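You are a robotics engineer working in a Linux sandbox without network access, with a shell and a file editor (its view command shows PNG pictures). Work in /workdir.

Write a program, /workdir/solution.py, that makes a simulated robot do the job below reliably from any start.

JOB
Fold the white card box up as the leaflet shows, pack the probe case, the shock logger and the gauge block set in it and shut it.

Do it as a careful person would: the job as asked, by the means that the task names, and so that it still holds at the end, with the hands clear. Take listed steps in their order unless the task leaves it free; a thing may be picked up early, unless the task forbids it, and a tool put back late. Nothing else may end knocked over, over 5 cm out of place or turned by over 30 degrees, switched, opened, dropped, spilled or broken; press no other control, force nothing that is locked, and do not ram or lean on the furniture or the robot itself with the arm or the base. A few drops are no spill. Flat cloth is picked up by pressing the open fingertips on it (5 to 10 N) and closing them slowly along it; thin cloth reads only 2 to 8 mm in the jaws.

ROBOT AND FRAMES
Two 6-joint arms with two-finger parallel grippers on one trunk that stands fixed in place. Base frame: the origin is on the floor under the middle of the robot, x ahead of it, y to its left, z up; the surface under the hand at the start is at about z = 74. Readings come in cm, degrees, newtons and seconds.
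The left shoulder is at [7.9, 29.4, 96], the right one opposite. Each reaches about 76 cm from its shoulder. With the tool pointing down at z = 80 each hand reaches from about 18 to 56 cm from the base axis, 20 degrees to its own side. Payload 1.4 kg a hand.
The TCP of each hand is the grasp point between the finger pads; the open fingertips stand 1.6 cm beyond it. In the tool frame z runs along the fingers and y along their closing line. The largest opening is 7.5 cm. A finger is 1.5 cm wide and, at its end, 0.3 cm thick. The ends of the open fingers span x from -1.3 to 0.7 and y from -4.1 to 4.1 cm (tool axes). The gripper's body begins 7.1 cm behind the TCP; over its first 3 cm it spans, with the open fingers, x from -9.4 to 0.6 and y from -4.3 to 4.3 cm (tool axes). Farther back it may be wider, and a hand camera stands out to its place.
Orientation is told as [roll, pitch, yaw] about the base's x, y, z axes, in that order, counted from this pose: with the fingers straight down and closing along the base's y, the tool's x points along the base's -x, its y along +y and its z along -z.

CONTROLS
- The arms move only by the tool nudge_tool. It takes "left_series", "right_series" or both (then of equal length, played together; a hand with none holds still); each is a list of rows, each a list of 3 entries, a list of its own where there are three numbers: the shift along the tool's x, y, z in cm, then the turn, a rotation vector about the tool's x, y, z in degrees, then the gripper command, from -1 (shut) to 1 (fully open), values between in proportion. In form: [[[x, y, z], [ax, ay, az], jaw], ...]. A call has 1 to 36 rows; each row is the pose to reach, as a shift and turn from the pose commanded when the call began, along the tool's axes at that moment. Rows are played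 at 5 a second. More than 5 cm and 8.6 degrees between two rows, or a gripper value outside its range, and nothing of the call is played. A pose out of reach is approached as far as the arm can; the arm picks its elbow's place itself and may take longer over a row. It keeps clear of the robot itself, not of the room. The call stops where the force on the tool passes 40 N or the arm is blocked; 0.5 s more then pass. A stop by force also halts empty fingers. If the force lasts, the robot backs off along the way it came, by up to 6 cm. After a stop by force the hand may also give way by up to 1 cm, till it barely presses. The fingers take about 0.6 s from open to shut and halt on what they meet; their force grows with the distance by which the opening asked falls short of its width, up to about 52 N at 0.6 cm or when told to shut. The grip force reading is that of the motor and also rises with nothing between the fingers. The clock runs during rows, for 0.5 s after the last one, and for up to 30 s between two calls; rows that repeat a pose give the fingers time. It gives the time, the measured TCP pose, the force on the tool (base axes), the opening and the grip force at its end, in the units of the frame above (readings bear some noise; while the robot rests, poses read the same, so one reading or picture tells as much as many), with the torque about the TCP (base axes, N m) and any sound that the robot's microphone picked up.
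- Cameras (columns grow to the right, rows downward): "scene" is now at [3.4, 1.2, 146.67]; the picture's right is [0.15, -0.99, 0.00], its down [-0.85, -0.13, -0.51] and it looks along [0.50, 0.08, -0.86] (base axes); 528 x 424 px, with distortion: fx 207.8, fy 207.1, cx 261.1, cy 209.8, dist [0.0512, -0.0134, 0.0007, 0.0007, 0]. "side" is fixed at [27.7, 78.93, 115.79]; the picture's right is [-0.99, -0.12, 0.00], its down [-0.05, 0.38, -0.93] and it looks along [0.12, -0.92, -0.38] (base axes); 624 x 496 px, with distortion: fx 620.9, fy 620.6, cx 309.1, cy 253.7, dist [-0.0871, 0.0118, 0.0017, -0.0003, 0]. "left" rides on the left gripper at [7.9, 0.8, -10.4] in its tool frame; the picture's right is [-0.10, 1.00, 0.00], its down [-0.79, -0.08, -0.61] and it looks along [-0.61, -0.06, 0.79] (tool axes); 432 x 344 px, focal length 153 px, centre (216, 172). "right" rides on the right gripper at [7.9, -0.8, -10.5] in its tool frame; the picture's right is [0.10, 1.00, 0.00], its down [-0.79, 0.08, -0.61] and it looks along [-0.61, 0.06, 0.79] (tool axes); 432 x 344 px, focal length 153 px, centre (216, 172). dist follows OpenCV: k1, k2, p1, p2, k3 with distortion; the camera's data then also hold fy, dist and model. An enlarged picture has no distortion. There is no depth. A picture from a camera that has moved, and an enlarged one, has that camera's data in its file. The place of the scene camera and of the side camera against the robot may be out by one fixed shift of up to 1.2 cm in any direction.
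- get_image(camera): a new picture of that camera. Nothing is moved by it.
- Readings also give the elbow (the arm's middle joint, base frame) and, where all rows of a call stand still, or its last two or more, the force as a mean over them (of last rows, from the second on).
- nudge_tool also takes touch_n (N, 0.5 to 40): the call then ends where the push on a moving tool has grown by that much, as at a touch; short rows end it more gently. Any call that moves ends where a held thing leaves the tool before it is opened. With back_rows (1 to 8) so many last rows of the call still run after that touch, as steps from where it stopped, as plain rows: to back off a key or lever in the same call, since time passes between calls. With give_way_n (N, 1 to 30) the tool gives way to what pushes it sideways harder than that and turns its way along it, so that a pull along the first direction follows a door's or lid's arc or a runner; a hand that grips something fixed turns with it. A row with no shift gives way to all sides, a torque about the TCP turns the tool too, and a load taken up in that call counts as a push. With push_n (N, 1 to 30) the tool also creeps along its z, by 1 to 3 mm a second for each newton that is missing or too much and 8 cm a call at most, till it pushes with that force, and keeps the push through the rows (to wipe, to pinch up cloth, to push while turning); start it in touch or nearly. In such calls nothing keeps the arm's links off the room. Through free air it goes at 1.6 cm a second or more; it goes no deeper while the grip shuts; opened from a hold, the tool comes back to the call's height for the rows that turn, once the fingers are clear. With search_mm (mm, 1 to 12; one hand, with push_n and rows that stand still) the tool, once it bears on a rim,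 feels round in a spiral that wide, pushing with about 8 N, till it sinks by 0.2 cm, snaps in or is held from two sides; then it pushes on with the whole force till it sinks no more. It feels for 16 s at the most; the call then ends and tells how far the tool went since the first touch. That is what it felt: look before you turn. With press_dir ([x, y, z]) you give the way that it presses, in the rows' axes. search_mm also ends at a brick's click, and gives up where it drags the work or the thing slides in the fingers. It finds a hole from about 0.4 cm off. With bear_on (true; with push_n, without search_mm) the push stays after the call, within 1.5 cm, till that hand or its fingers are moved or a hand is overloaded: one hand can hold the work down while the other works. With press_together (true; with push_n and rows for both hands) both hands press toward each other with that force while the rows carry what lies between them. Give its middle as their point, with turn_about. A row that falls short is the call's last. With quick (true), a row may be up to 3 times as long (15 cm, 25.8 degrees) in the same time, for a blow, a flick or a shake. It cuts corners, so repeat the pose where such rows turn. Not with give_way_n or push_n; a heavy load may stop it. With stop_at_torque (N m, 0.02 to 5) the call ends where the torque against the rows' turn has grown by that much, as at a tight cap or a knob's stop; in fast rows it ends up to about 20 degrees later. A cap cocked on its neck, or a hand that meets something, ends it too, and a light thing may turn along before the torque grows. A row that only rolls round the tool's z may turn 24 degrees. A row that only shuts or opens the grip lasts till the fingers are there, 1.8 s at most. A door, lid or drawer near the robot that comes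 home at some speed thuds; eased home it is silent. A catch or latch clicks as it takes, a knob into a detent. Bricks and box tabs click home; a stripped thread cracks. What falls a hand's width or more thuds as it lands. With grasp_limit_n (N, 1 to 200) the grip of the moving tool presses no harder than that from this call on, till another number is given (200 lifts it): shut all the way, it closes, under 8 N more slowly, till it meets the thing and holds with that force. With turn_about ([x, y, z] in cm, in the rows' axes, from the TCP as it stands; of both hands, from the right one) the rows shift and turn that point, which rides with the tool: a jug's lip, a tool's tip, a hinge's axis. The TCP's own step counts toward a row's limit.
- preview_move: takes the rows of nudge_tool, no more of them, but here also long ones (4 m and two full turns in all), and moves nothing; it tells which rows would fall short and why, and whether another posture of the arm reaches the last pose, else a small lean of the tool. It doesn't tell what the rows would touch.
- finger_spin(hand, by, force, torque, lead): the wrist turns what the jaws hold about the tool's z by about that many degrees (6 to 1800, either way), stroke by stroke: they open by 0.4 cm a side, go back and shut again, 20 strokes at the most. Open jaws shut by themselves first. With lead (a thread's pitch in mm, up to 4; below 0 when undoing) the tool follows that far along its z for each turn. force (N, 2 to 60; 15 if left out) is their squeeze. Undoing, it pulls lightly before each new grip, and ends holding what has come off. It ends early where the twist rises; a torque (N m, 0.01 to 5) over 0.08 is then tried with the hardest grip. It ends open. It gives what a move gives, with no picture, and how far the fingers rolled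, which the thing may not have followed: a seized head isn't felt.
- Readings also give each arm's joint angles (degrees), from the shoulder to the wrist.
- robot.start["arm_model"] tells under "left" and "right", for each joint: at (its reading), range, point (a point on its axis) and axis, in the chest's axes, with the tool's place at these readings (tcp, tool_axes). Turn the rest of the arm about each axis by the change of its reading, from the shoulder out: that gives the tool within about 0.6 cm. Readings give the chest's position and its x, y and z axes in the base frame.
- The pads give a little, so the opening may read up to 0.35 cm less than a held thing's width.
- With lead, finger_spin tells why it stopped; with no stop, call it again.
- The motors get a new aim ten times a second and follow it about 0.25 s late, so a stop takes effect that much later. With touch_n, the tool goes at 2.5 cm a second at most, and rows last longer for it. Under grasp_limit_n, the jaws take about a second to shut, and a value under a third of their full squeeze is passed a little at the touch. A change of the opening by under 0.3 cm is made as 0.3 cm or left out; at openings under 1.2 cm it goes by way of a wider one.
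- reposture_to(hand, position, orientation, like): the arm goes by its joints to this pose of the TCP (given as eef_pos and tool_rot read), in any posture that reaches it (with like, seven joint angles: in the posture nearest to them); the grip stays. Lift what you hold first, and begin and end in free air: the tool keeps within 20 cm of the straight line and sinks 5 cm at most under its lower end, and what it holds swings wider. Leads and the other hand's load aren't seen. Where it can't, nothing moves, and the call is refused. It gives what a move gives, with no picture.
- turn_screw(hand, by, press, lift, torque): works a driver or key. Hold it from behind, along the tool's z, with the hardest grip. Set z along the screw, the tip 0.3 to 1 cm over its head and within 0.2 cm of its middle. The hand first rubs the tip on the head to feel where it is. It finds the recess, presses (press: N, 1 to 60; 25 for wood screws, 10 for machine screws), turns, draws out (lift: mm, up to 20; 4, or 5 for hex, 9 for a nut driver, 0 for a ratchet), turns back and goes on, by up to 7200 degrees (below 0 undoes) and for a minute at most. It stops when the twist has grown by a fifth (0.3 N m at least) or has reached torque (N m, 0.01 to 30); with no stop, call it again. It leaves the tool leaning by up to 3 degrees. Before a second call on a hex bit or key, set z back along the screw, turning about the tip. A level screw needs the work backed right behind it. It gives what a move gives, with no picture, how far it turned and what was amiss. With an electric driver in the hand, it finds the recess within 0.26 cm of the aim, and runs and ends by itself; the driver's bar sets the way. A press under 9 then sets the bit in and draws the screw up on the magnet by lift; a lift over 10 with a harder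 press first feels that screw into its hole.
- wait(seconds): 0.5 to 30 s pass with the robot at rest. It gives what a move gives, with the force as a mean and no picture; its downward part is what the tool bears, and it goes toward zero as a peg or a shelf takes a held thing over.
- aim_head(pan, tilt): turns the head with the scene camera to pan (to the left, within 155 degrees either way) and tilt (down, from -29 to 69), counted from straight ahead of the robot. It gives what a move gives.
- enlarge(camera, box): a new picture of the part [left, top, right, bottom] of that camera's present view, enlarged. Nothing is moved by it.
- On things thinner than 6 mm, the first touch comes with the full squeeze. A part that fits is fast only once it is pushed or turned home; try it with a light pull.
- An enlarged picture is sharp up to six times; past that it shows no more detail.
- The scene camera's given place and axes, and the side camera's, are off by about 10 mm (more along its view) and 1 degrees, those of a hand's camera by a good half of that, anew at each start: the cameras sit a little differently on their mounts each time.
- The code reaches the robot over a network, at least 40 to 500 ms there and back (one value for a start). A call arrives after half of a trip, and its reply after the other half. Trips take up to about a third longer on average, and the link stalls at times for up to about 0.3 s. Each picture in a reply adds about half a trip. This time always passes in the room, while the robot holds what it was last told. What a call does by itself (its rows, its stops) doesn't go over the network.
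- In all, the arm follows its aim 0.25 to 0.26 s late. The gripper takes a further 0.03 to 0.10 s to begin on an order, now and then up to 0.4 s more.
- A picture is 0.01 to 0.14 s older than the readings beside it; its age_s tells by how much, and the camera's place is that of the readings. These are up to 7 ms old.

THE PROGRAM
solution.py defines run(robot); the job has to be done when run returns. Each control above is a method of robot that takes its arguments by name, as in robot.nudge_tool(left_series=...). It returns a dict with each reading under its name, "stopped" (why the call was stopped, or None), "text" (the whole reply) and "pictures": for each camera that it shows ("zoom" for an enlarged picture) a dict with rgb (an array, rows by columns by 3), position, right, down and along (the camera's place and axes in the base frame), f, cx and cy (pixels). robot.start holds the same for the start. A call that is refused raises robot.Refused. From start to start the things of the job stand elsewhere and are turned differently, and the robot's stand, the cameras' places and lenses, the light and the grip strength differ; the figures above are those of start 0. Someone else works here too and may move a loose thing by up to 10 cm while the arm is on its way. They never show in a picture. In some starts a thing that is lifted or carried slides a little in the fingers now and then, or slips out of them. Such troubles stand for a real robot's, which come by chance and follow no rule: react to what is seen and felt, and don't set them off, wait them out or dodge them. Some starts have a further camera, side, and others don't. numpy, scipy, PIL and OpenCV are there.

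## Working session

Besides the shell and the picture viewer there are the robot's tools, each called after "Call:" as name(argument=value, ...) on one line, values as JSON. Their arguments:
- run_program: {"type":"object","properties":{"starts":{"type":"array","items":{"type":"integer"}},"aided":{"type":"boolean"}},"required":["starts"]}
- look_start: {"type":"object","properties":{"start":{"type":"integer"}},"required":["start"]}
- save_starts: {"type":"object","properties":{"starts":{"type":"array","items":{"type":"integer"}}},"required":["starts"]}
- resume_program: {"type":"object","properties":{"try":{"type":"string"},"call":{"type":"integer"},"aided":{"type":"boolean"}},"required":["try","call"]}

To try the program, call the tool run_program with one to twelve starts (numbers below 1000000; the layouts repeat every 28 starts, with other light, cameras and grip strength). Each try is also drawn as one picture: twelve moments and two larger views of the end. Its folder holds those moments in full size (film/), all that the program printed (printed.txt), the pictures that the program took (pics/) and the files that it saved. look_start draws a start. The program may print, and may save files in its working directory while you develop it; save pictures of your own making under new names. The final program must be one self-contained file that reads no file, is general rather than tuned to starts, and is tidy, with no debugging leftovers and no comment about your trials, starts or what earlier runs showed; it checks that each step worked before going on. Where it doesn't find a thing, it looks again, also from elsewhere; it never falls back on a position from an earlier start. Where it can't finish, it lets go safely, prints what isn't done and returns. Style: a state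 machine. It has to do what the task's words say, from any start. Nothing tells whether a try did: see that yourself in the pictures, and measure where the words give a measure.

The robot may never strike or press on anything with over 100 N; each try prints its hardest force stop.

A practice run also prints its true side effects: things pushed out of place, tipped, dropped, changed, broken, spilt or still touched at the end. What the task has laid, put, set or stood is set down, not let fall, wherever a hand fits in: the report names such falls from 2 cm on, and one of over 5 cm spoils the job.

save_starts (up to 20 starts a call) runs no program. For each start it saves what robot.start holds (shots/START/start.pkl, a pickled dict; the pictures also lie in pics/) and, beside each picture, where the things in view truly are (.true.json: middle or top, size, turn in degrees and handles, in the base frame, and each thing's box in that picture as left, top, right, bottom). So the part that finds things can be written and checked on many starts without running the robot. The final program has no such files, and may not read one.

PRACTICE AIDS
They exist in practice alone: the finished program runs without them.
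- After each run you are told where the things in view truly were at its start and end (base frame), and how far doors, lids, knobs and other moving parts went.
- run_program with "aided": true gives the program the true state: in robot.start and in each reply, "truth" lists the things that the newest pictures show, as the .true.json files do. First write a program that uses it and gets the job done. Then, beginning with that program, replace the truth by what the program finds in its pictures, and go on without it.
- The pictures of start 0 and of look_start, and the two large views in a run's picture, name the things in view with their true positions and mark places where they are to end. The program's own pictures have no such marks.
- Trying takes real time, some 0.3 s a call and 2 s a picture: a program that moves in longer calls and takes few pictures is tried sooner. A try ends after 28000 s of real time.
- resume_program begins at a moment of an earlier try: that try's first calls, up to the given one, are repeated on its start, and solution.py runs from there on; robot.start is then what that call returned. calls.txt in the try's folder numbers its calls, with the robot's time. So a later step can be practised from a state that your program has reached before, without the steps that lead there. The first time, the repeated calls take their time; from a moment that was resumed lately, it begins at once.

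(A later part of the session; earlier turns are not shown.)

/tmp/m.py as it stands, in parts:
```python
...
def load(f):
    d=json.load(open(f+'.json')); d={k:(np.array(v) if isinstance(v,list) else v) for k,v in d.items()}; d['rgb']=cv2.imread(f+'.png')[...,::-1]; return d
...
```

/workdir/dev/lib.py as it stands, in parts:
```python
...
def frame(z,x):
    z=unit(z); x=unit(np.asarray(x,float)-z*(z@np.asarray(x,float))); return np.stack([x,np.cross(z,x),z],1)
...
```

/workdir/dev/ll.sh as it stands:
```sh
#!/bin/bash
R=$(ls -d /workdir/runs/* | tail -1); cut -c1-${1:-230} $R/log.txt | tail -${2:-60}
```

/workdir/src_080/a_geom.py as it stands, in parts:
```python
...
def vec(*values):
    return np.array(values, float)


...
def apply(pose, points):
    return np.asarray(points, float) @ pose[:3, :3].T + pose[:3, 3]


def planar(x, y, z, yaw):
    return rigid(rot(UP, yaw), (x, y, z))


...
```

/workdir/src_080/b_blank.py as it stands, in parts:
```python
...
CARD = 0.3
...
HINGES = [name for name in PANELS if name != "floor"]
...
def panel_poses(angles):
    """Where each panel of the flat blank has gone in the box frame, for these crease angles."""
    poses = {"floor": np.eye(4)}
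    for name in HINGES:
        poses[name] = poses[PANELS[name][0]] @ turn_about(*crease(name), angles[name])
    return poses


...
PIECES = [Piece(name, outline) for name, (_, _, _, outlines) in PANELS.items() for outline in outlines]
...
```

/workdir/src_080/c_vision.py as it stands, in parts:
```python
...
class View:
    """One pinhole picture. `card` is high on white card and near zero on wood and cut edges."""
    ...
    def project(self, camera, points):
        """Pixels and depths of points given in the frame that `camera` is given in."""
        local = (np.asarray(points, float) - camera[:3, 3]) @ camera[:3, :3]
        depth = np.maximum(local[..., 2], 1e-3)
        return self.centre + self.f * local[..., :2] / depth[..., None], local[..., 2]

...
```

```bash
cd /workdir; cat dev/mont.py dev/vtest.py dev/off.py dev/l2.sh dev/last.sh; ls runs/081_start4 runs/081_start4/pics; ls shots | head -40; ls shots/4 shots/4/pics; python3 dev/mont.py /tmp/a.png 4 480 runs/081_start*/pics/004_zoom.png
```

```text
import sys,cv2,numpy as np,os
def mont(files,out,cols=3,w=None,label=True):
    ims=[cv2.imread(f) for f in files]
    w=w or ims[0].shape[1]
    ims=[cv2.resize(a,(w,int(round(a.shape[0]*w/a.shape[1]))),interpolation=cv2.INTER_AREA if a.shape[1]>w else cv2.INTER_CUBIC) for a in ims]
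    h=max(a.shape[0] for a in ims)
    ims=[np.pad(a,((0,h-a.shape[0]),(0,0),(0,0))) for a in ims]
    if label:
        for a,f in zip(ims,files): cv2.putText(a,os.path.basename(f)[:-4],(3,14),0,0.5,(0,255,255),1)
    while len(ims)%cols: ims.append(np.zeros_like(ims[0]))
    cv2.imwrite(out,np.vstack([np.hstack(ims[i:i+cols]) for i in range(0,len(ims),cols)]))
if __name__=='__main__':
    mont(sys.argv[4:],sys.argv[1],int(sys.argv[2]),int(sys.argv[3]) or None)
import sys,json,pickle,glob,time
for f in ('a_geom','b_blank','c_vision'): exec(open('/workdir/src/%s.py'%f).read())
np.set_printoptions(precision=2,suppress=True,linewidth=200)
def loadpic(f):
    d=json.load(open(f+'.json')); d['rgb']=cv2.imread(f+'.png')[...,::-1]; return d
def free_view(pic):
    v=View(pic); v.source='scene'
    def locate(e):
        c=rigid(Rotation.from_rotvec(e[3:],degrees=True).as_matrix()@v.reported[:3,:3],v.reported[:3,3]+e[:3])
        return c,np.array([np.r_[a,0,0,0] for a in np.eye(3)]+[twist(c[:3,3],a)*np.pi/180 for a in np.eye(3)])
    v.locate=locate; return v
def overlay(v,edges,k=2):
    im=cv2.resize(np.clip(v.rgb[...,::-1]*(0.6+0.4*v.usable[...,None]),0,255).astype(np.uint8),None,fx=k,fy=k,interpolation=cv2.INTER_CUBIC)
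    if len(edges.names):
      for p,a in zip(edges.pixels,edges.agreement()):
        cv2.circle(im,tuple(np.round(((p+0.5)*k-0.5)*8).astype(int)),10,(0,200,0) if a>0.35 else (0,0,255),-1,cv2.LINE_AA,3)
    return im
import glob,pickle,zlib,base64,json,time
for f in sorted(glob.glob('/workdir/src/[a-x]_*.py')): exec(open(f).read())
np.set_printoptions(precision=1,suppress=True,linewidth=200)
class Dummy:
    start=pickle.load(open('/workdir/shots/0/start.pkl','rb'))
def rig_at(x,y,yaw):
    g=Rig(Dummy()); g.estimate.mean[:3]=x,y,yaw; return g
def margin(g,h,pose):
    c=g.arms[h].chain; q,m=c.solve(g.box()@pose,g.arms[h].q)
    if m>0.2:
        return 'X%.1f'%m
    d=np.abs(q[:,None]-c.limits).min(axis=1); return '%d/J%d'%(d.min(),d.argmin()+1)
#!/bin/bash
/workdir/dev/ll.sh ${1:-190} 400 | awk '!/look/ || p!~/look/ {print} {p=$0}' | tail -${2:-60}
#!/bin/bash
# usage: last.sh cols width pattern [every]
R=$(ls -d /workdir/runs/* | tail -1); cd $R/pics
F=$(ls *${3:-zoom}*.png | grep -v '^000' | awk -v e=${4:-1} 'NR%e==0 || e==1' | tail -${5:-24})
python3 /workdir/dev/mont.py /tmp/a.png $1 $2 $F
runs/081_start4:
calls.txt
film
film.png
log.txt
moves.txt
pics
printed.txt
solution.py
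truth.json

runs/081_start4/pics:
000_left.json
000_left.png
000_right.json
000_right.png
000_scene.json
000_scene.png
000_side.json
000_side.png
003_scene.json
003_scene.png
004_zoom.json
004_zoom.png
0
1
10
11
12
13
14
15
16
17
18
19
2
20
21
22
23
24
25
26
27
3
4
5
6
7
8
9
shots/4:
pics
start.pkl

shots/4/pics:
000_left.json
000_left.png
000_left.true.json
000_right.json
000_right.png
000_right.true.json
000_scene.json
000_scene.png
000_scene.true.json
000_side.json
000_side.png
000_side.true.json
```

View /tmp/a.png

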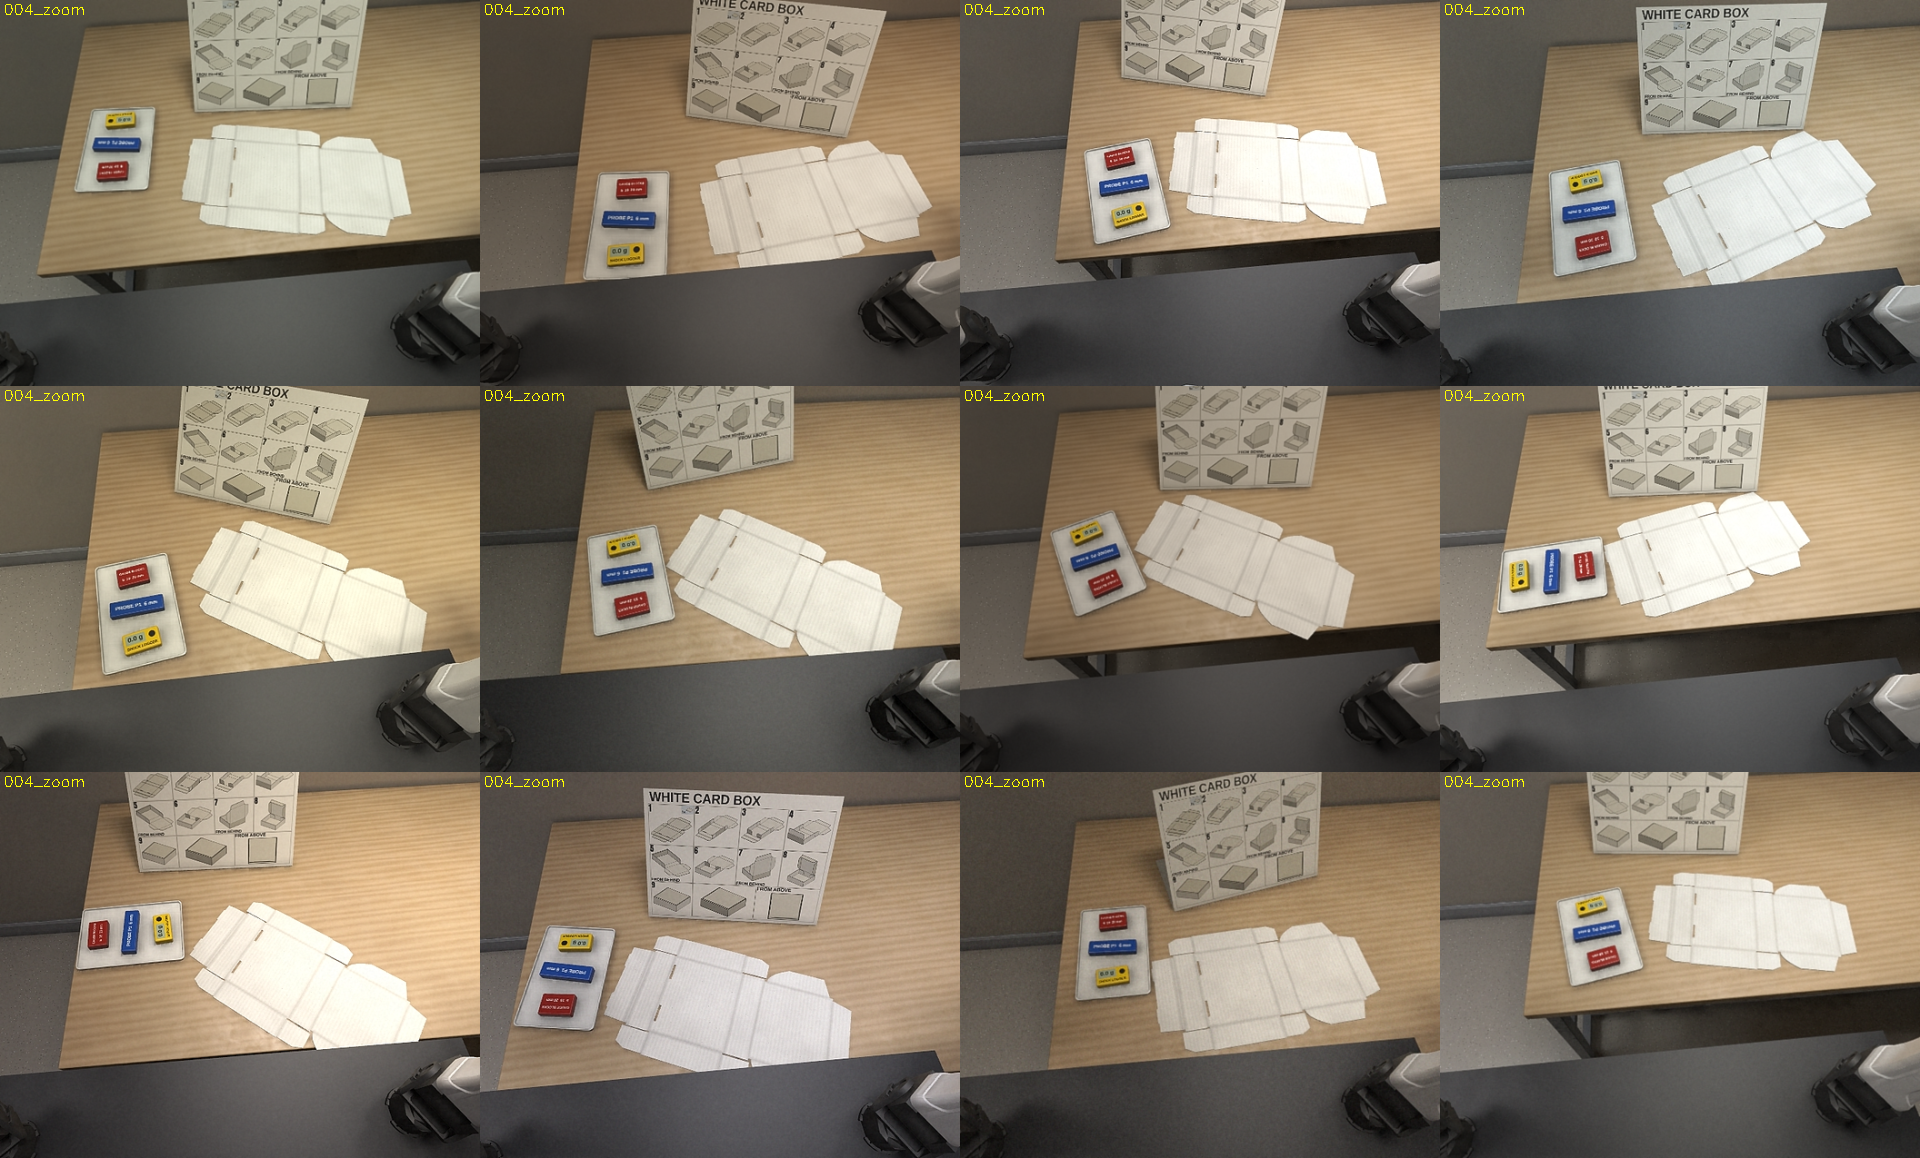

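```bash
cd /workdir; python3 - <<'E'
import json
t=json.load(open('runs/081_start4/truth.json'))
print(type(t), t.keys() if isinstance(t,dict) else len(t))
s=json.dumps(t); print(s[:2500])
print(open('runs/081_start4/pics/004_zoom.json').read())
E
tail -30 runs/081_start4/solution.py | cut -c1-220
```

```text
<class 'dict'> dict_keys(['white card box', 'probe case', 'inside', 'shock logger', 'gauge block set', 'side+', 'back ear+', 'back', 'front', 'front ear+', 'top', 'side-', 'inner', 'goods tray', 'back ear-', 'lid', 'flap', 'wing-', 'wing+'])
{"white card box": {"name": "white card box", "centre": [32.8, -4.0, 74.1], "size": [18.3, 16.3, 0.3], "yaw": 159.0, "tilt": 0, "foot_top_z": [74.0, 74.3]}, "probe case": {"name": "probe case", "centre": [41.6, 24.8, 75.4], "size": [11.5, 3.4, 2.0], "yaw": 79.0, "tilt": 0, "foot_top_z": [74.4, 76.4]}, "inside": {"name": "white card box inside", "top": [32.8, -4.1, 74.3], "size": [15.6, 12.6], "yaw": 159.0}, "shock logger": {"name": "shock logger", "centre": [49.2, 23.6, 75.4], "size": [7.5, 4.2, 2.0], "yaw": 86.0, "tilt": 0, "foot_top_z": [74.4, 76.4]}, "gauge block set": {"name": "gauge block set", "centre": [34.0, 25.9, 75.3], "size": [7.0, 4.6, 1.9], "yaw": 84.0, "tilt": 0, "foot_top_z": [74.4, 76.3]}, "side+": {"name": "white card box right side", "centre": [22.0, 0.2, 74.1], "moves": "turns", "axis": [0.36, 0.93, 0.0], "pivot": [24.3, -0.7, 74.1], "now": 0.0, "shut_open": [90.0, 0.0]}, "back ear+": {"name": "white card box right back ear", "centre": [18.2, -9.6, 74.1], "handles": [[17.8, -11.7, 74.1]], "moves": "turns", "axis": [-0.93, 0.36, 0.0], "pivot": [19.1, -7.0, 74.1], "now": 0.0, "shut_open": [90.0, 0.0]}, "back": {"name": "white card box back wall", "centre": [29.0, -13.9, 74.1], "moves": "turns", "axis": [-0.93,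 0.36, 0.0], "pivot": [29.9, -11.6, 74.1], "now": -0.0, "shut_open": [90.0, 0.0]}, "front": {"name": "white card box front wall", "centre": [36.7, 5.9, 74.1], "moves": "turns", "axis": [0.93, -0.36, 0.0], "pivot": [35.8, 3.6, 74.1], "now": -0.0, "shut_open": [90.0, 0.0]}, "front ear+": {"name": "white card box right front ear", "centre": [25.9, 10.3, 74.1], "handles": [[27.1, 12.2, 74.1]], "moves": "turns", "axis": [0.93, -0.36, 0.0], "pivot": [24.8, 7.5, 74.1], "now": -0.0, "shut_open": [90.0, 0.0]}, "top": {"name": "white card box wall top", "centre": [37.7, 8.5, 74.1], "moves": "turns", "axis": [0.93, -0.36, 0.0], "pivot": [37.6, 8.2, 74.1], "now": -0.0, "shut_open": [90.0, 0.0]}, "side-": {"name": "white card box left side", "centre": [43.7, -8.2, 74.1], "moves": "turns", "axis": [-0.36, -0.93, 0.0], "pivot": [41.4, -7.3, 74.1], "now": 0.0, "shut_open": [90.0, 0.0]}, "inner": {"name": "white card box inner wall", "centre": [38.7, 11.1, 74.1], "handles": [[39.3, 12.6, 74.1]], "moves": "turns", "axis": [0.93, -0.36, 0.0], "pivot": [37.8, 8.8, 74.1], "now": 0.0, "shut_open": [90.0, 0.0]}, "goods tray": {"name": "goods tray", "centre": [41.6, 24.8, 74.5], "size": [17.0, 25.0, 1.0], "yaw": 82.0, "tilt": 0, "foot_top_z": [74.0, 75.0]}, 
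{"position": [3.7, -0.72, 146.89], "right": [-0.0856, -0.9963, 0.0], "down": [-0.8449, 0.0726, -0.53], "along": [0.5281, -0.0453, -0.848], "f": 378.1, "cx": 243.2, "cy": 176.1, "age_s": 0.046}
    return r
Rig.look=look
def allcheat(g):
    for n in HINGES:
        if n in g.robot.T: g.estimate.expect(n,g.robot.T[n]['now'],1.0)
def SAVE(t): pass
MV=open('moves.txt','w')
_play=Rig.play
def play(g,rows,**o):
    q0={h:g.arms[h].q.copy() for h in rows}; r=_play(g,rows,**o)
    for h,series in rows.items():
        a=g.arms[h]; qs=[a.chain.solve(p,a.q,limited=False)[0] for p,_ in series[-4:]]
        print(h,int(r),len(series),*np.round(np.r_[q0[h],qs[0],qs[-1],a.q,a.force],3),file=MV); MV.flush()
    return r
Rig.play=play
def park(g,h):
    L=g.local(h); g.move(h,[(raised(L,max(0,12-L[2,3])),None)])
    g.move(h,[(inverse(g.box())@aim([26,30 if h=='left' else -30,95],-UP,[-1,0,0]),OPEN)])
def run(robot):
    import time,json; t0=time.time()
    g=begin(robot); rb=g.robot; B=inverse(g.box())
    g.move_both({'left':[(B@aim([22,46,100],-UP,[-1,0,0]),OPEN)],'right':[(B@aim([18,-54,100],-UP,[-1,0,0]),OPEN)]},4.5)
    rb.aim_head(pan=-5,tilt=58)
    r=rb.get_image(camera='scene'); v=View(r['pictures']['scene'])
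    px=v.project(v.reported,[(x,y,74) for x in (18,72) for y in (-58,42)])[0]
    H,W=v.light.shape
    r=rb.enlarge(camera='scene',box=[int(max(0,px[:,0].min())),int(max(0,px[:,1].min())),int(min(W,px[:,0].max())),int(min(H,px[:,1].max()))])
    json.dump(rb.T,open('truth.json','w'))
    say(t0,time.time())
CK=None
```

```bash
cd /workdir; grep -l "drag(g" runs/*/solution.py | tr '\n' ' '; for r in 063 065 032; do echo; echo == $r; grep -v ">>" runs/$r*/log.txt | cut -c1-150 | sed -n 1,200p | awk 'NR<=60' | grep -n "look" | cut -c1-75 | tail -22; done
```

```text
runs/030_start0/solution.py runs/032_start0/solution.py runs/059_start0/solution.py runs/063_start0/solution.py runs/065_start0/solution.py 
== 063
1:307 #174 look l m0.57/107 box 40.8 -14.5 y89 t0 (+0.3 +0.6 +1)| s+=86 fe+
4:332 #182 look l m0.61/109 box 40.9 -14.5 y89 t0 (+0.2 +0.4 +1)| s+=84 fe+
5:335 #184 look l m0.72/151 box 40.9 -14.5 y89 t0 (+0.4 +0.4 +1)| s+=84 fe+
8:361 #191 look l m0.62/114 box 40.9 -14.5 y89 t0 (+0.6 +0.6 +1)| s+=84 fe+
11:372 #197 look r m0.75/120 box 40.8 -14.6 y89 t0 (+0.5 +0.7 +1)| s+=84 fe
12:375 #199 look r m0.65/74 box 40.8 -14.6 y89 t0 (+0.5 +0.7 +1)| s+=84 fe+
14:390 #205 look r m0.71/104 box 40.8 -14.5 y89 t0 (+0.6 +0.5 +1)| T=0(12) 
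15:393 #207 look r m0.64/74 box 40.8 -14.5 y89 t0 (+0.5 +0.5 +1)| I=6 s+=84
17:409 #213 look r m0.78/123 box 41.1 -15.5 y90 t0 (+0.4 +0.4 +1)| T=3(15) 
18:411 #215 look r m0.64/82 box 41.1 -15.5 y90 t0 (+0.4 +0.4 +1)| T=3 I=14 
20:427 #221 look r m0.77/121 box 41.2 -16.6 y90 t0 (+0.3 +0.3 +1)| T=5(16) 
22:431 #223 look r m0.78/94 box 41.2 -16.6 y90 t0 (+0.1 +0.1 +1)| T=5 I=25 
23:437 #225 look r m0.74/126 box 40.5 -13.9 y90 t0 (-0.0 +0.1 +1)| T=5 I=25
24:440 #227 look r m0.78/94 box 40.5 -13.9 y90 t0 (-0.0 +0.1 +1)| T=5 I=25 
25:445 #229 look r m0.70/114 box 40.2 -13.0 y90 t0 (-0.0 +0.1 +1)| T=5 I=25
26:448 #231 look r m0.78/93 box 40.2 -13.0 y90 t0 (-0.0 +0.0 +1)| T=5 I=25 
27:453 #233 look r m0.71/118 box 40.2 -12.9 y90 t0 (-0.1 +0.1 +1)| T=5 I=25
28:456 #235 look r m0.79/96 box 40.2 -12.9 y90 t0 (-0.1 +0.0 +1)| T=5 I=25 
29:461 #237 look r m0.73/119 box 40.2 -12.8 y90 t0 (-0.2 +0.1 +1)| T=5 I=25
30:465 #239 look r m0.70/81 box 40.2 -12.8 y90 t0 (-0.1 +0.1 +2)| T=5? I=25
32:472 #242 look l m0.53/93 box 40.2 -12.8 y90 t0 (-0.0 -0.1 +1)| T=5 I=25 
40:492 #258 look l m0.41/30 box 40.2 -12.8 y90 t0 (-0.0 -0.1 +1)| F=50 T=12

== 065
2:375 #199 look r m0.68/78 box 40.8 -14.6 y89 t0 (+0.4 +0.6 +1)| s+=84 fe+=
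4:387 #206 look r m0.72/104 box 40.8 -14.6 y89 t0 (+0.5 +0.4 +1)| T=2 s+=84
5:390 #208 look r m0.68/75 box 40.8 -14.6 y89 t0 (+0.2 +0.3 +1)| s+=84 fe+=
7:402 #214 look r m0.70/105 box 40.8 -14.5 y89 t0 (+0.1 +0.1 +1)| T=5 s+=84
8:405 #216 look r m0.70/80 box 40.8 -14.5 y89 t0 (+0.1 +0.1 +1)| T=5 s+=84 
10:418 #222 look r m0.72/105 box 40.8 -14.7 y89 t0 (+0.1 +0.1 +1)| T=8 s+=8
11:420 #224 look r m0.66/79 box 40.8 -14.7 y89 t0 (+0.1 +0.1 +1)| T=8 s+=84
13:438 #231 look r m0.79/120 box 40.8 -15.4 y89 t0 (+0.0 +0.0 +1)| T=15 s+=
14:441 #233 look r m0.72/93 box 40.8 -15.4 y89 t0 (+0.0 +0.1 +1)| T=15 s+=8
16:457 #239 look r m0.75/114 box 40.8 -16.2 y90 t0 (+0.1 -0.0 +1)| T=24 s+=
18:460 #241 look r m0.79/96 box 40.8 -16.2 y90 t0 (+0.0 -0.1 +1)| T=24 s+=8
19:466 #243 look r m0.74/131 box 40.2 -13.2 y90 t0 (+0.0 +0.0 +1)| T=24 s+=
20:469 #245 look r m0.85/105 box 40.2 -13.2 y90 t0 (-0.0 -0.1 +1)| T=24 s+=
21:474 #247 look r m0.73/125 box 40.1 -12.8 y90 t0 (-0.0 +0.0 +1)| T=24 s+=
22:477 #249 look r m0.80/98 box 40.1 -12.8 y90 t0 (-0.0 -0.0 +1)| T=24 s+=8
23:482 #251 look r m0.73/129 box 40.1 -12.7 y90 t0 (-0.0 -0.1 +1)| T=24 s+=
24:485 #253 look r m0.82/100 box 40.1 -12.7 y90 t0 (-0.0 -0.1 +1)| T=24 s+=
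25:490 #255 look r m0.72/128 box 40.1 -12.7 y90 t0 (-0.1 -0.0 +1)| T=24 s+=
26:494 #257 look r m0.69/85 box 40.1 -12.7 y90 t0 (-0.0 +0.1 +2)| T=24? s+=
28:501 #260 look l m0.48/79 box 40.1 -12.7 y90 t0 (-0.0 +0.1 +2)| T=24 s+=8
36:521 #276 look l m0.35/19 box 40.1 -12.7 y90 t0 (-0.0 +0.1 +2)| F=49(57) 
38:523 #278 look l m0.55/40 box 40.1 -12.7 y90 t0 (-2.3 +0.1 +8)| F=49 T=34

== 032
29:130 #71 look r m0.91/86 box 44.3 -14.2 y87 t0 (+0.4 +0.7 +0)| s+=67 s-=3
32:150 #79 look r m0.95/100 box 44.5 -14.3 y87 t0 (+0.4 +0.7 +0)| s+=67 s-=
33:154 #81 look r m0.89/89 box 44.5 -14.3 y87 t0 (+0.4 +0.7 +0)| s+=67 s-=7
34:161 #83 look r m0.87/124 box 40.9 -14.0 y89 t0 (+0.0 +0.6 +0)| s+=67 s-=
35:163 #85 look r m0.87/104 box 40.9 -14.0 y89 t0 (-0.1 +0.5 +0)| s+=67 s-=
36:169 #87 look r m0.89/132 box 40.5 -14.1 y90 t0 (-0.1 +0.6 -1)| s+=67 s-=
37:171 #89 look r m0.85/101 box 40.5 -14.1 y90 t0 (-0.1 +0.6 -1)| s+=67 s-=
38:177 #91 look r m0.88/130 box 40.5 -14.1 y90 t0 (-0.3 +0.5 -1)| s+=67 s-=
39:179 #93 look r m0.88/102 box 40.5 -14.1 y90 t0 (-0.3 +0.5 -1)| s+=67 s-=
40:184 #95 look r m0.87/129 box 40.4 -14.1 y90 t0 (-0.3 +0.5 -1)| s+=67 s-=
42:187 #97 look r m0.86/143 box 40.4 -14.1 y90 t0 (-0.4 +0.5 +0)| s+=67 s-=
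43:189 #99 look r m0.80/74 box 40.4 -14.1 y90 t0 (-0.4 +0.5 +0)| s+=67 s-=7
45:205 #105 look r m0.85/142 box 40.5 -14.0 y90 t0 (-0.5 +0.3 +0)| T=4(0) I
46:207 #107 look r m0.82/80 box 40.5 -14.0 y90 t0 (-0.5 +0.3 +0)| T=4(0) I=
48:223 #113 look r m0.83/139 box 40.7 -14.1 y89 t0 (-0.5 +0.3 +0)| T=7(0) I
49:225 #115 look r m0.81/83 box 40.7 -14.1 y89 t0 (-0.5 +0.3 +0)| T=7(0) I=
51:241 #121 look r m0.81/130 box 40.8 -14.7 y89 t0 (-0.6 +0.2 +0)| T=14(0) 
52:244 #123 look r m0.77/86 box 40.8 -14.7 y89 t0 (-0.6 +0.2 +0)| T=14(0) I
54:260 #129 look r m0.80/125 box 40.9 -15.4 y89 t0 (-0.5 +0.1 +0)| T=20(0) 
56:264 #131 look r m0.97/139 box 40.9 -15.4 y89 t0 (-0.3 +0.2 +1)| T=20(0) 
58:271 #134 look l m0.81/124 box 40.9 -15.4 y89 t0 (-0.2 +0.0 +1)| T=20(0) 
60:279 #138 look l m0.86/159 box 40.9 -15.4 y89 t0 (-0.1 +0.1 +1)| T=20(0) 
```

```bash
cd /workdir; python3 - <<'E'
import json,glob,numpy as np
for s in range(28):
    T={}
    for f in glob.glob('shots/%d/pics/*.true.json'%s):
        d=json.load(open(f)); d=d if isinstance(d,list) else d.get('things') or list(d.values())[0]
        for t in d: T[t['name']]=t
    def p(n):
        t=T.get(n); return '%5.1f %5.1f %4d'%(*t['centre'][:2],t['yaw']%180) if t else '   ?    '
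    b=T['white card box']
    print(s,'box %5.1f %5.1f %4d'%(*b['centre'][:2],b['yaw']%360-90),'| tray',p('goods tray'),'| log',p('shock logger'),'| gauge',p('gauge block set'),[n for n in T if 'white' not in n and n not in('goods tray','shock logger','gauge block set','probe case')])
E
```

```text
0 box  39.1 -13.5   90 | tray  40.9  23.1   92 | log  33.2  22.9   96 | gauge  48.6  23.4   94 []
1 box  37.6 -16.6   95 | tray    ?     | log  55.5  16.9   83 | gauge  40.4  19.8   81 []
2 box  42.7 -17.7   73 | tray  36.5  15.1   72 | log  43.8  12.6   76 | gauge  29.2  17.5   74 []
3 box  41.3 -16.2  101 | tray  37.7  18.4   70 | log  44.9  15.7   74 | gauge  30.5  21.1   72 []
4 box  32.8  -4.0   69 | tray  41.6  24.8   82 | log  49.2  23.6   86 | gauge  34.0  25.9   84 []
5 box  44.9 -15.8   68 | tray  44.0  16.9   97 | log  36.3  16.0  101 | gauge  51.6  17.9   99 []
6 box  34.4 -15.3   94 | tray    ?     | log  37.8  12.8   95 | gauge  53.2  13.1   93 []
7 box  46.7  -5.0  105 | tray  43.4  26.8   97 | log  35.8  25.8  101 | gauge  51.1  27.8   99 []
8 box  50.6 -22.5   79 | tray    ?     | log  55.9  11.2  105 | gauge  40.8   8.3  103 []
9 box  41.5 -11.7   73 | tray  36.8  23.8  104 | log  29.3  21.9  108 | gauge  44.2  25.7  106 []
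10 box  41.6 -13.3  103 | tray  42.3  24.2   90 | log  34.6  24.2   94 | gauge  50.0  24.2   92 []
11 box  36.8 -19.6  100 | tray    ?     | log  54.6  13.1  102 | gauge  39.3  11.0  100 []
12 box  39.9  -6.8   75 | tray    ?     | log  47.7  34.0    1 | gauge  47.0  18.6  179 []
13 box  40.3 -15.3  101 | tray  37.5  17.8   85 | log  29.8  18.5   89 | gauge  45.1  17.2   87 []
14 box  38.5 -20.0  105 | tray    ?     | log  53.6  11.9   89 | gauge  38.3  13.3   87 []
15 box  42.9 -13.9   79 | tray  54.1  21.4   87 | log  61.8  21.0   91 | gauge  46.4  21.8   89 []
16 box  32.5 -22.8   96 | tray  31.3  12.7   86 | log  23.6  13.2   90 | gauge  39.0  12.2   88 []
17 box  43.5 -19.4   79 | tray  40.0  10.8   99 | log  32.4   9.6  103 | gauge  47.6  12.0  101 []
18 box  41.5 -14.2  120 | tray    ?     | log  39.8  23.9   87 | gauge  55.1  22.0   85 []
19 box  34.5 -22.2  108 | tray  36.3  11.8   97 | log  43.9  12.8  101 | gauge  28.7  10.9   99 []
20 box  40.9 -15.5  100 | tray  40.7  18.8   94 | log  33.0  18.3   98 | gauge  48.4  19.4   96 []
21 box  37.4 -18.6   59 | tray  34.2  13.3   99 | log  26.6  12.2  103 | gauge  41.8  14.5  101 []
22 box  38.8 -15.6   58 | tray  39.3  13.1   99 | log  47.0  14.3  103 | gauge  31.7  11.9  101 []
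23 box  46.5 -13.2   60 | tray    ?     | log  53.5  18.8  113 | gauge  39.0  13.7  111 []
24 box  35.8 -12.7   66 | tray  34.5  20.5  103 | log  27.0  18.8  107 | gauge  42.0  22.3  105 []
25 box  43.3  -5.2   71 | tray  39.4  27.9   65 | log  32.4  31.1   69 | gauge  46.4  24.6   67 []
26 box  48.6  -9.6  103 | tray  45.9  22.5    5 | log  45.3  30.2    9 | gauge  46.6  14.8    7 []
27 box  37.6 -15.8   52 | tray    ?     | log  49.3  10.2    6 | gauge  48.9  25.6    4 []
```

```bash
cd /workdir; cat > src/c_world.py <<'E'


# ---------------------------------------------------------------- the table from above

def goods_masks(rgb):
    """Where a picture shows the colour of each of the goods."""
    r, g, b = (rgb[..., k] + 4.0 for k in range(3))
    return {"probe case": (b > 1.7 * r) & (b > 1.25 * g) & (b > 30),
            "shock logger": (g > 2.4 * b) & (g > 0.6 * r) & (r > 0.95 * g) & (r > 55),
            "gauge block set": (r > 2.1 * g) & (r > 2.0 * b) & (r > 40)}


def disc(cells):
    return cv2.getStructuringElement(cv2.MORPH_ELLIPSE, (2 * cells + 1, 2 * cells + 1))


def slab_corners(angles):
    """The corners of each convex piece of the card, in the box frame."""
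    poses = panel_poses(angles)
    return [apply(poses[piece.panel], np.c_[piece.corners, np.full(len(piece.corners), CARD)]) for piece in PIECES]


class Plan:
    """A picture of the head camera redrawn on a grid of the table's plane, and sorted into wood and pale."""

    CELL = 0.4
    ORIGIN = vec(4.0, -76.0)
    SHAPE = (210, 340)

    def __init__(self, view, camera):
        self.eye = camera[:3, 3]
        grid = self.ORIGIN + self.CELL * np.stack(np.indices(self.SHAPE), axis=-1)
        pixels = view.project(camera, np.dstack([grid, np.full(self.SHAPE, TABLE)]))[0]
        self.rgb = view.sample(cv2.GaussianBlur(view.rgb, (0, 0), 0.8), pixels)
        self.seen = view.sample(view.usable, pixels) > 0
        r, g, b = self.rgb.transpose(2, 0, 1)
        warmth, hue = (r - b) / (r + 5), (g - b) / np.maximum(r - b, 1)
        near = self.seen & (grid[..., 0] > 30) & (grid[..., 0] < 60) & (np.abs(grid[..., 1] + 15) < 40)
        sample = near & (warmth > 0.2) & (warmth < 0.65) & (r > 60)
        if sample.sum() < 200:
            raise Trouble("the table is not in view")
        typical, bright = np.median(warmth[sample]), np.median(r[sample])
        self.wood = self.seen & (warmth > 0.62 * typical) & (warmth < typical + 0.22) & (hue > 0.3) & (r > 0.42 * bright)
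        self.pale = self.seen & (warmth < 0.55 * typical) & (warmth > -0.3) & (r > 0.7 * bright)

    def cells(self, points):
        return (np.asarray(points)[..., :2] - self.ORIGIN) / self.CELL

    def shadow(self, box, angles):
        """Outlines (in cells) on the table's plane of what the card hides from the camera."""
        outlines = []
        for corners in slab_corners(angles):
            ray = apply(box, corners) - self.eye
            outlines.append(self.cells(self.eye + ray * (TABLE - self.eye[2]) / ray[:, 2:]))
        return outlines

    @staticmethod
    def draw(outlines, shape):
        image = np.zeros(shape, np.uint8)
        for outline in outlines:
            cv2.fillConvexPoly(image, np.round(16 * outline[:, ::-1]).astype(np.int32), 1, shift=4)
        return image

    def find(self, angles, near):
        """The place (x, y, yaw) at which the blank's outline fits the pale area best, and a score up to 1."""
        half, best = 100, (-np.inf, None)
        evidence = np.pad(self.pale.astype(np.float32) - self.wood, half)
        for yaw in np.arange(20.0, 161.0, 3.0):
            box = planar(near[0], near[1], TABLE, yaw)
            inside = self.draw([cells - self.cells(near) + half for cells in self.shadow(box, angles)],
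                               (2 * half + 1,) * 2)
            ring = cv2.dilate(inside, disc(4)) - inside
            pattern = (0.5 * inside / inside.sum() - 0.5 * ring / ring.sum()).astype(np.float32)
            _, score, _, (j, i) = cv2.minMaxLoc(cv2.matchTemplate(evidence, pattern, cv2.TM_CCORR))
            if score > best[0]:
                best = (score, np.r_[self.ORIGIN + self.CELL * vec(i, j), yaw])
        return best[1], best[0]

    def chart(self, box, angles):
        """Measure for each cell how far it is from the tray, from other things and from the table's edge."""
        card = cv2.dilate(self.draw(self.shadow(box, angles), self.SHAPE), disc(2)) > 0
        wood = cv2.morphologyEx(self.wood.astype(np.uint8), cv2.MORPH_OPEN, disc(2))
        _, labels, stats, _ = cv2.connectedComponentsWithStats(wood | card)
        own = wood & (labels == 1 + stats[1:, cv2.CC_STAT_AREA].argmax())
        top = cv2.fillConvexPoly(np.zeros(self.SHAPE, np.uint8), cv2.convexHull(cv2.findNonZero(own)), 1)
        things = cv2.erode(top, disc(3)) & ~self.wood & ~card & self.seen
        things = cv2.morphologyEx(things, cv2.MORPH_OPEN, disc(2))
        _, labels = cv2.connectedComponents(things)
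        coloured = np.any(list(goods_masks(self.rgb).values()), axis=0) & (things > 0)
        tray = np.isin(labels, np.flatnonzero(np.bincount(labels[coloured], minlength=1) > 40)).astype(np.uint8)
        if tray.any():
            corners = cv2.boxPoints(cv2.minAreaRect(cv2.findNonZero(tray)))
            cv2.fillConvexPoly(tray, corners.round().astype(np.int32), 1)
        self.maps = {name: self.CELL * cv2.distanceTransform(free.astype(np.uint8), cv2.DIST_L2, 5)
                     for name, free in (("tray", tray == 0), ("tall", (things == 0) | (tray > 0)), ("edge", top))}

    def clearance(self, name, points):
        i, j = np.clip(self.cells(points).round().astype(int), 0, np.array(self.SHAPE) - 1).T
        return self.maps[name][i, j]
E
cat > dev/sv.py <<'E'
import sys,json,pickle,glob,time,os
for f in ('a_geom','b_blank','c_vision','c_world'): exec(open('/workdir/src/%s.py'%f).read())
TABLE=74.0
class Trouble(Exception): pass
np.set_printoptions(precision=2,suppress=True,linewidth=200)
def loadpic(f):
    d=json.load(open(f+'.json')); d['rgb']=cv2.imread(f+'.png')[...,::-1]
    if 'dist' in d:
        K=np.array([[d['f'],0,d['cx']-.5],[0,d.get('fy',d['f']),d['cy']-.5],[0,0,1]]); K2=K.copy(); K2[1,1]=d['f']
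        d['rgb']=cv2.undistort(np.ascontiguousarray(d['rgb']),K,np.array(d['dist']),None,K2)
    return d
def truth(s):
    T={}
    for f in glob.glob('/workdir/shots/%d/pics/*.true.json'%s):
        d=json.load(open(f)); d=d if isinstance(d,list) else d.get('things') or list(d.values())[0]
        for t in d: T[t['name']]=t
    return T
def survey_file(s):
    f=sorted(glob.glob('/workdir/runs/08[12]_start%d/pics/004_zoom.png'%s))
    return f[-1][:-4] if f else '/workdir/shots/%d/pics/000_scene'%s
FLAT={n:0.0 for n in HINGES}
def paint(P):
    im=P.rgb[...,::-1].copy()
    im[P.maps['tray']==0]*=(1,.4,.4); im[P.maps['tall']==0]*=(.4,.4,1); im[P.maps['edge']==0]*=.4
    return np.ascontiguousarray(im.astype(np.uint8))
if __name__=='__main__':
    ims=[]
    for s in range(28):
        v=View(loadpic(survey_file(s))); t0=time.time(); P=Plan(v,v.reported)
        pl,sc=P.find(FLAT,vec(40,-15)); box=planar(pl[0],pl[1],74,pl[2]); P.chart(box,FLAT)
        b=truth(s)['white card box']
        print(s,'zoom' in survey_file(s),'%.2f'%sc,(pl-[*b['centre'][:2],b['yaw']%360-90]).round(1),'%.2fs'%(time.time()-t0))
        im=paint(P)
        for o in P.shadow(box,FLAT): cv2.polylines(im,[np.round(o[:,::-1]).astype(np.int32)],True,(0,160,0),1)
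        im=np.ascontiguousarray(im[::-1,::-1][20:190,20:320]); cv2.putText(im,str(s),(3,14),0,.5,(0,255,255),1); ims.append(im)
    ims+=[ims[0]*0]*2
    cv2.imwrite('/tmp/a.png',np.vstack([np.hstack(ims[i:i+6]) for i in range(0,30,6)]))
E
python3 dev/sv.py
```

```text
0 False 0.70 [-0.3  1.9 -1. ] 0.20s
1 False 0.85 [0. 1. 0.] 0.21s
2 False 0.88 [-0.7  0.5  1. ] 0.19s
3 False 0.79 [-0.1  1.8  0. ] 0.20s
4 True 0.74 [-1.6  1.6  2. ] 0.19s
5 False 0.77 [1.1 1.  0. ] 0.20s
6 True 0.86 [-0.4 -0.3  1. ] 0.20s
7 False 0.60 [ 1.3  0.2 -1. ] 0.20s
8 True 0.95 [1.  1.7 1. ] 0.20s
9 False 0.57 [-0.3 -2.3  1. ] 0.19s
10 False 0.58 [0.4 0.1 1. ] 0.20s
11 False 0.89 [-2.4  0.8  1. ] 0.18s
12 False 0.74 [-1.1  0.4 -1. ] 0.18s
13 False 0.63 [ 2.5 -2.3  0. ] 0.21s
14 False 0.84 [-2.5  0.4 -1. ] 0.20s
15 True 0.82 [ 0.7 -1.3  1. ] 0.20s
16 True 0.86 [ 2.7 -0.4 -1. ] 0.20s
17 True 0.95 [ 2.1 -1.   1. ] 0.20s
18 False 0.76 [ 0.9 -0.2 -1. ] 0.21s
19 True 0.83 [-0.5  0.6 -1. ] 0.20s
20 False 0.74 [-0.9 -1.3  1. ] 0.20s
21 True 0.84 [0.2 1.8 0. ] 0.21s
22 True 0.73 [ 2.  -0.8 -2. ] 0.21s
23 True 0.87 [ 0.7  0.  -1. ] 0.20s
24 False 0.79 [-0.2  0.3 -1. ] 0.19s
25 False 0.77 [-0.1  1.2  0. ] 0.18s
26 True 0.83 [-2.6 -0.4  1. ] 0.17s
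27 True 0.75 [ 0.8 -0.6  1. ] 0.18s
```

View /tmp/a.png

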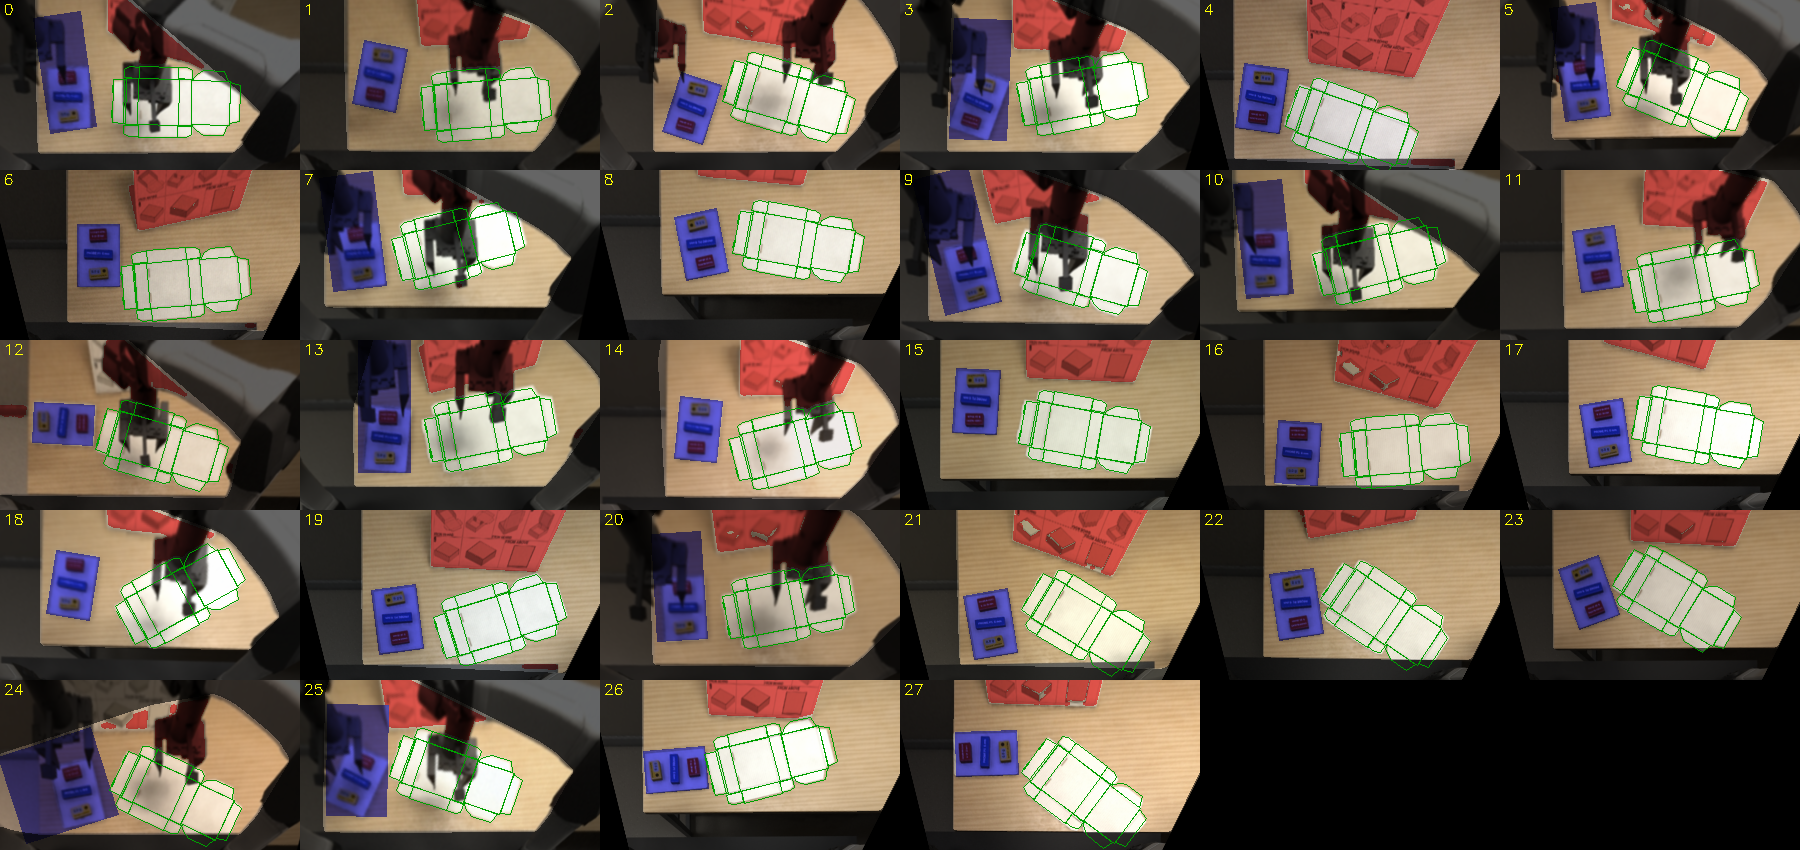

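```bash
cd /workdir; cat > /tmp/t.py <<'E'
exec(open('/workdir/dev/sv.py').read().split("if __name__")[0])
for s in range(28):
    v=View(loadpic(survey_file(s))); P=Plan(v,v.reported)
    pl,sc=P.find(FLAT,vec(40,-15)); box=planar(pl[0],pl[1],74,pl[2]); P.chart(box,FLAT)
    r,g,b=P.rgb.transpose(2,0,1); L=np.log((r+3)/(b+3))
    card=P.draw(P.shadow(box,FLAT),P.SHAPE)>0
    leaf=(P.maps['tall']==0)&(r>70); 
    if s==24: leaf=np.zeros_like(card); leaf[150:165,160:185]=1
    q=lambda m:np.percentile(L[m],[5,50,95]).round(2) if m.any() else None
    print(s,'wood',q(P.wood&(P.maps['edge']>3)),int(np.median(r[P.wood])),'card',q(card&P.pale),int(np.median(r[card&P.pale])),'leaf',q(leaf),int(np.median(r[leaf])) if leaf.any() else 0)
E
python3 /tmp/t.py
```

```text
0 wood [0.3  0.43 0.51] 165 card [0.04 0.06 0.13] 238 leaf [0.04 0.09 0.19] 104
1 wood [0.34 0.49 0.57] 144 card [0.1  0.12 0.17] 208 leaf [0.18 0.2  0.25] 158
2 wood [0.34 0.46 0.54] 189 card [0.05 0.11 0.15] 237 leaf [0.13 0.19 0.24] 185
3 wood [0.32 0.44 0.51] 182 card [0.02 0.1  0.14] 245 leaf [0.15 0.17 0.21] 187
4 wood [0.32 0.4  0.47] 159 card [0.02 0.03 0.05] 216 leaf [0.08 0.1  0.15] 173
5 wood [0.31 0.49 0.56] 177 card [0.08 0.12 0.17] 251 leaf [0.2  0.23 0.26] 183
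6 wood [0.41 0.51 0.56] 145 card [0.11 0.12 0.15] 207 leaf [0.16 0.19 0.25] 152
7 wood [0.3  0.39 0.47] 179 card [0.   0.05 0.1 ] 242 leaf [0.07 0.13 0.2 ] 170
8 wood [0.35 0.44 0.49] 180 card [0.05 0.07 0.1 ] 236 leaf [0.14 0.16 0.21] 172
9 wood [0.3  0.41 0.49] 175 card [0.04 0.05 0.1 ] 243 leaf [0.12 0.14 0.19] 178
10 wood [0.35 0.48 0.55] 160 card [0.11 0.11 0.15] 233 leaf [0.09 0.13 0.23] 91
11 wood [0.35 0.48 0.55] 163 card [0.08 0.12 0.16] 213 leaf [0.16 0.18 0.23] 179
12 wood [0.28 0.5  0.65] 145 card [0.17 0.19 0.22] 223 leaf [0.18 0.23 0.26] 95
13 wood [0.31 0.43 0.5 ] 174 card [0.06 0.08 0.11] 225 leaf [0.12 0.14 0.19] 172
14 wood [0.32 0.46 0.55] 192 card [0.03 0.08 0.16] 236 leaf [0.13 0.18 0.24] 211
15 wood [0.37 0.45 0.5 ] 159 card [0.06 0.07 0.09] 224 leaf [0.12 0.14 0.19] 166
16 wood [0.44 0.54 0.59] 149 card [0.13 0.14 0.16] 218 leaf [0.19 0.21 0.27] 163
17 wood [0.34 0.44 0.48] 194 card [0.   0.05 0.09] 253 leaf [0.13 0.15 0.21] 178
18 wood [0.31 0.42 0.49] 182 card [0.   0.06 0.12] 248 leaf [0.14 0.17 0.21] 184
19 wood [0.27 0.37 0.43] 158 card [-0.01 -0.    0.03] 230 leaf [0.04 0.06 0.11] 173
20 wood [0.37 0.51 0.6 ] 154 card [0.15 0.16 0.19] 192 leaf [0.21 0.23 0.28] 152
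21 wood [0.42 0.52 0.57] 174 card [0.12 0.14 0.15] 247 leaf [0.18 0.21 0.27] 186
22 wood [0.39 0.46 0.52] 171 card [0.08 0.09 0.11] 230 leaf [0.15 0.17 0.23] 160
23 wood [0.41 0.5  0.55] 151 card [0.12 0.12 0.15] 204 leaf [0.17 0.19 0.25] 153
24 wood [0.32 0.55 0.61] 161 card [0.17 0.22 0.25] 218 leaf [0.27 0.29 0.33] 182
25 wood [0.31 0.43 0.53] 191 card [-0.01  0.06  0.14] 247 leaf [0.15 0.18 0.22] 195
26 wood [0.33 0.42 0.48] 191 card [0.01 0.04 0.09] 250 leaf [0.1  0.12 0.17] 191
27 wood [0.39 0.47 0.52] 208 card [0.03 0.08 0.12] 253 leaf [0.17 0.19 0.24] 182
```

```bash
cd /workdir; python3 - <<'E'
p='src/c_world.py'; s=open(p).read()
old=s[s.index("        warmth, hue = "):s.index("    def cells(self")]
new='''        warmth, hue = np.log((r + 3) / (b + 3)), (g - b) / np.maximum(r - b, 1)
        sample = self.seen & (np.abs(grid - (42, -15)) < (16, 40)).all(axis=2) & (r > 60)
        if sample.sum() < 500:
            raise Trouble("the table is not in view")
        sample &= warmth > np.percentile(warmth[sample], 85) - 0.15
        typical, bright = np.median(warmth[sample]), np.median(r[sample])
        self.wood = self.seen & (np.abs(warmth - typical - 0.06) < 0.24) & (hue > 0.3) & (r > 0.42 * bright)
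        self.pale = self.seen & (warmth < typical - 0.2) & (warmth > typical - 0.7) & (r > 0.7 * bright)

'''
open(p,'w').write(s.replace(old,new))
E
python3 dev/sv.py | awk '{printf "%s:%s ", $1,$3}'; grep -h "leaflet\|Leaflet" -r runs/0[0-2]*/printed.txt | head -3
```

```text
0:0.70 1:0.82 2:0.89 3:0.79 4:0.76 5:0.77 6:0.85 7:0.62 8:0.95 9:0.57 10:0.55 11:0.90 12:0.79 13:0.64 14:0.84 15:0.82 16:0.81 17:0.95 18:0.76 19:0.86 20:0.67 21:0.82 22:0.72 23:0.86 24:0.76 25:0.77 26:0.83 27:0.74 
```

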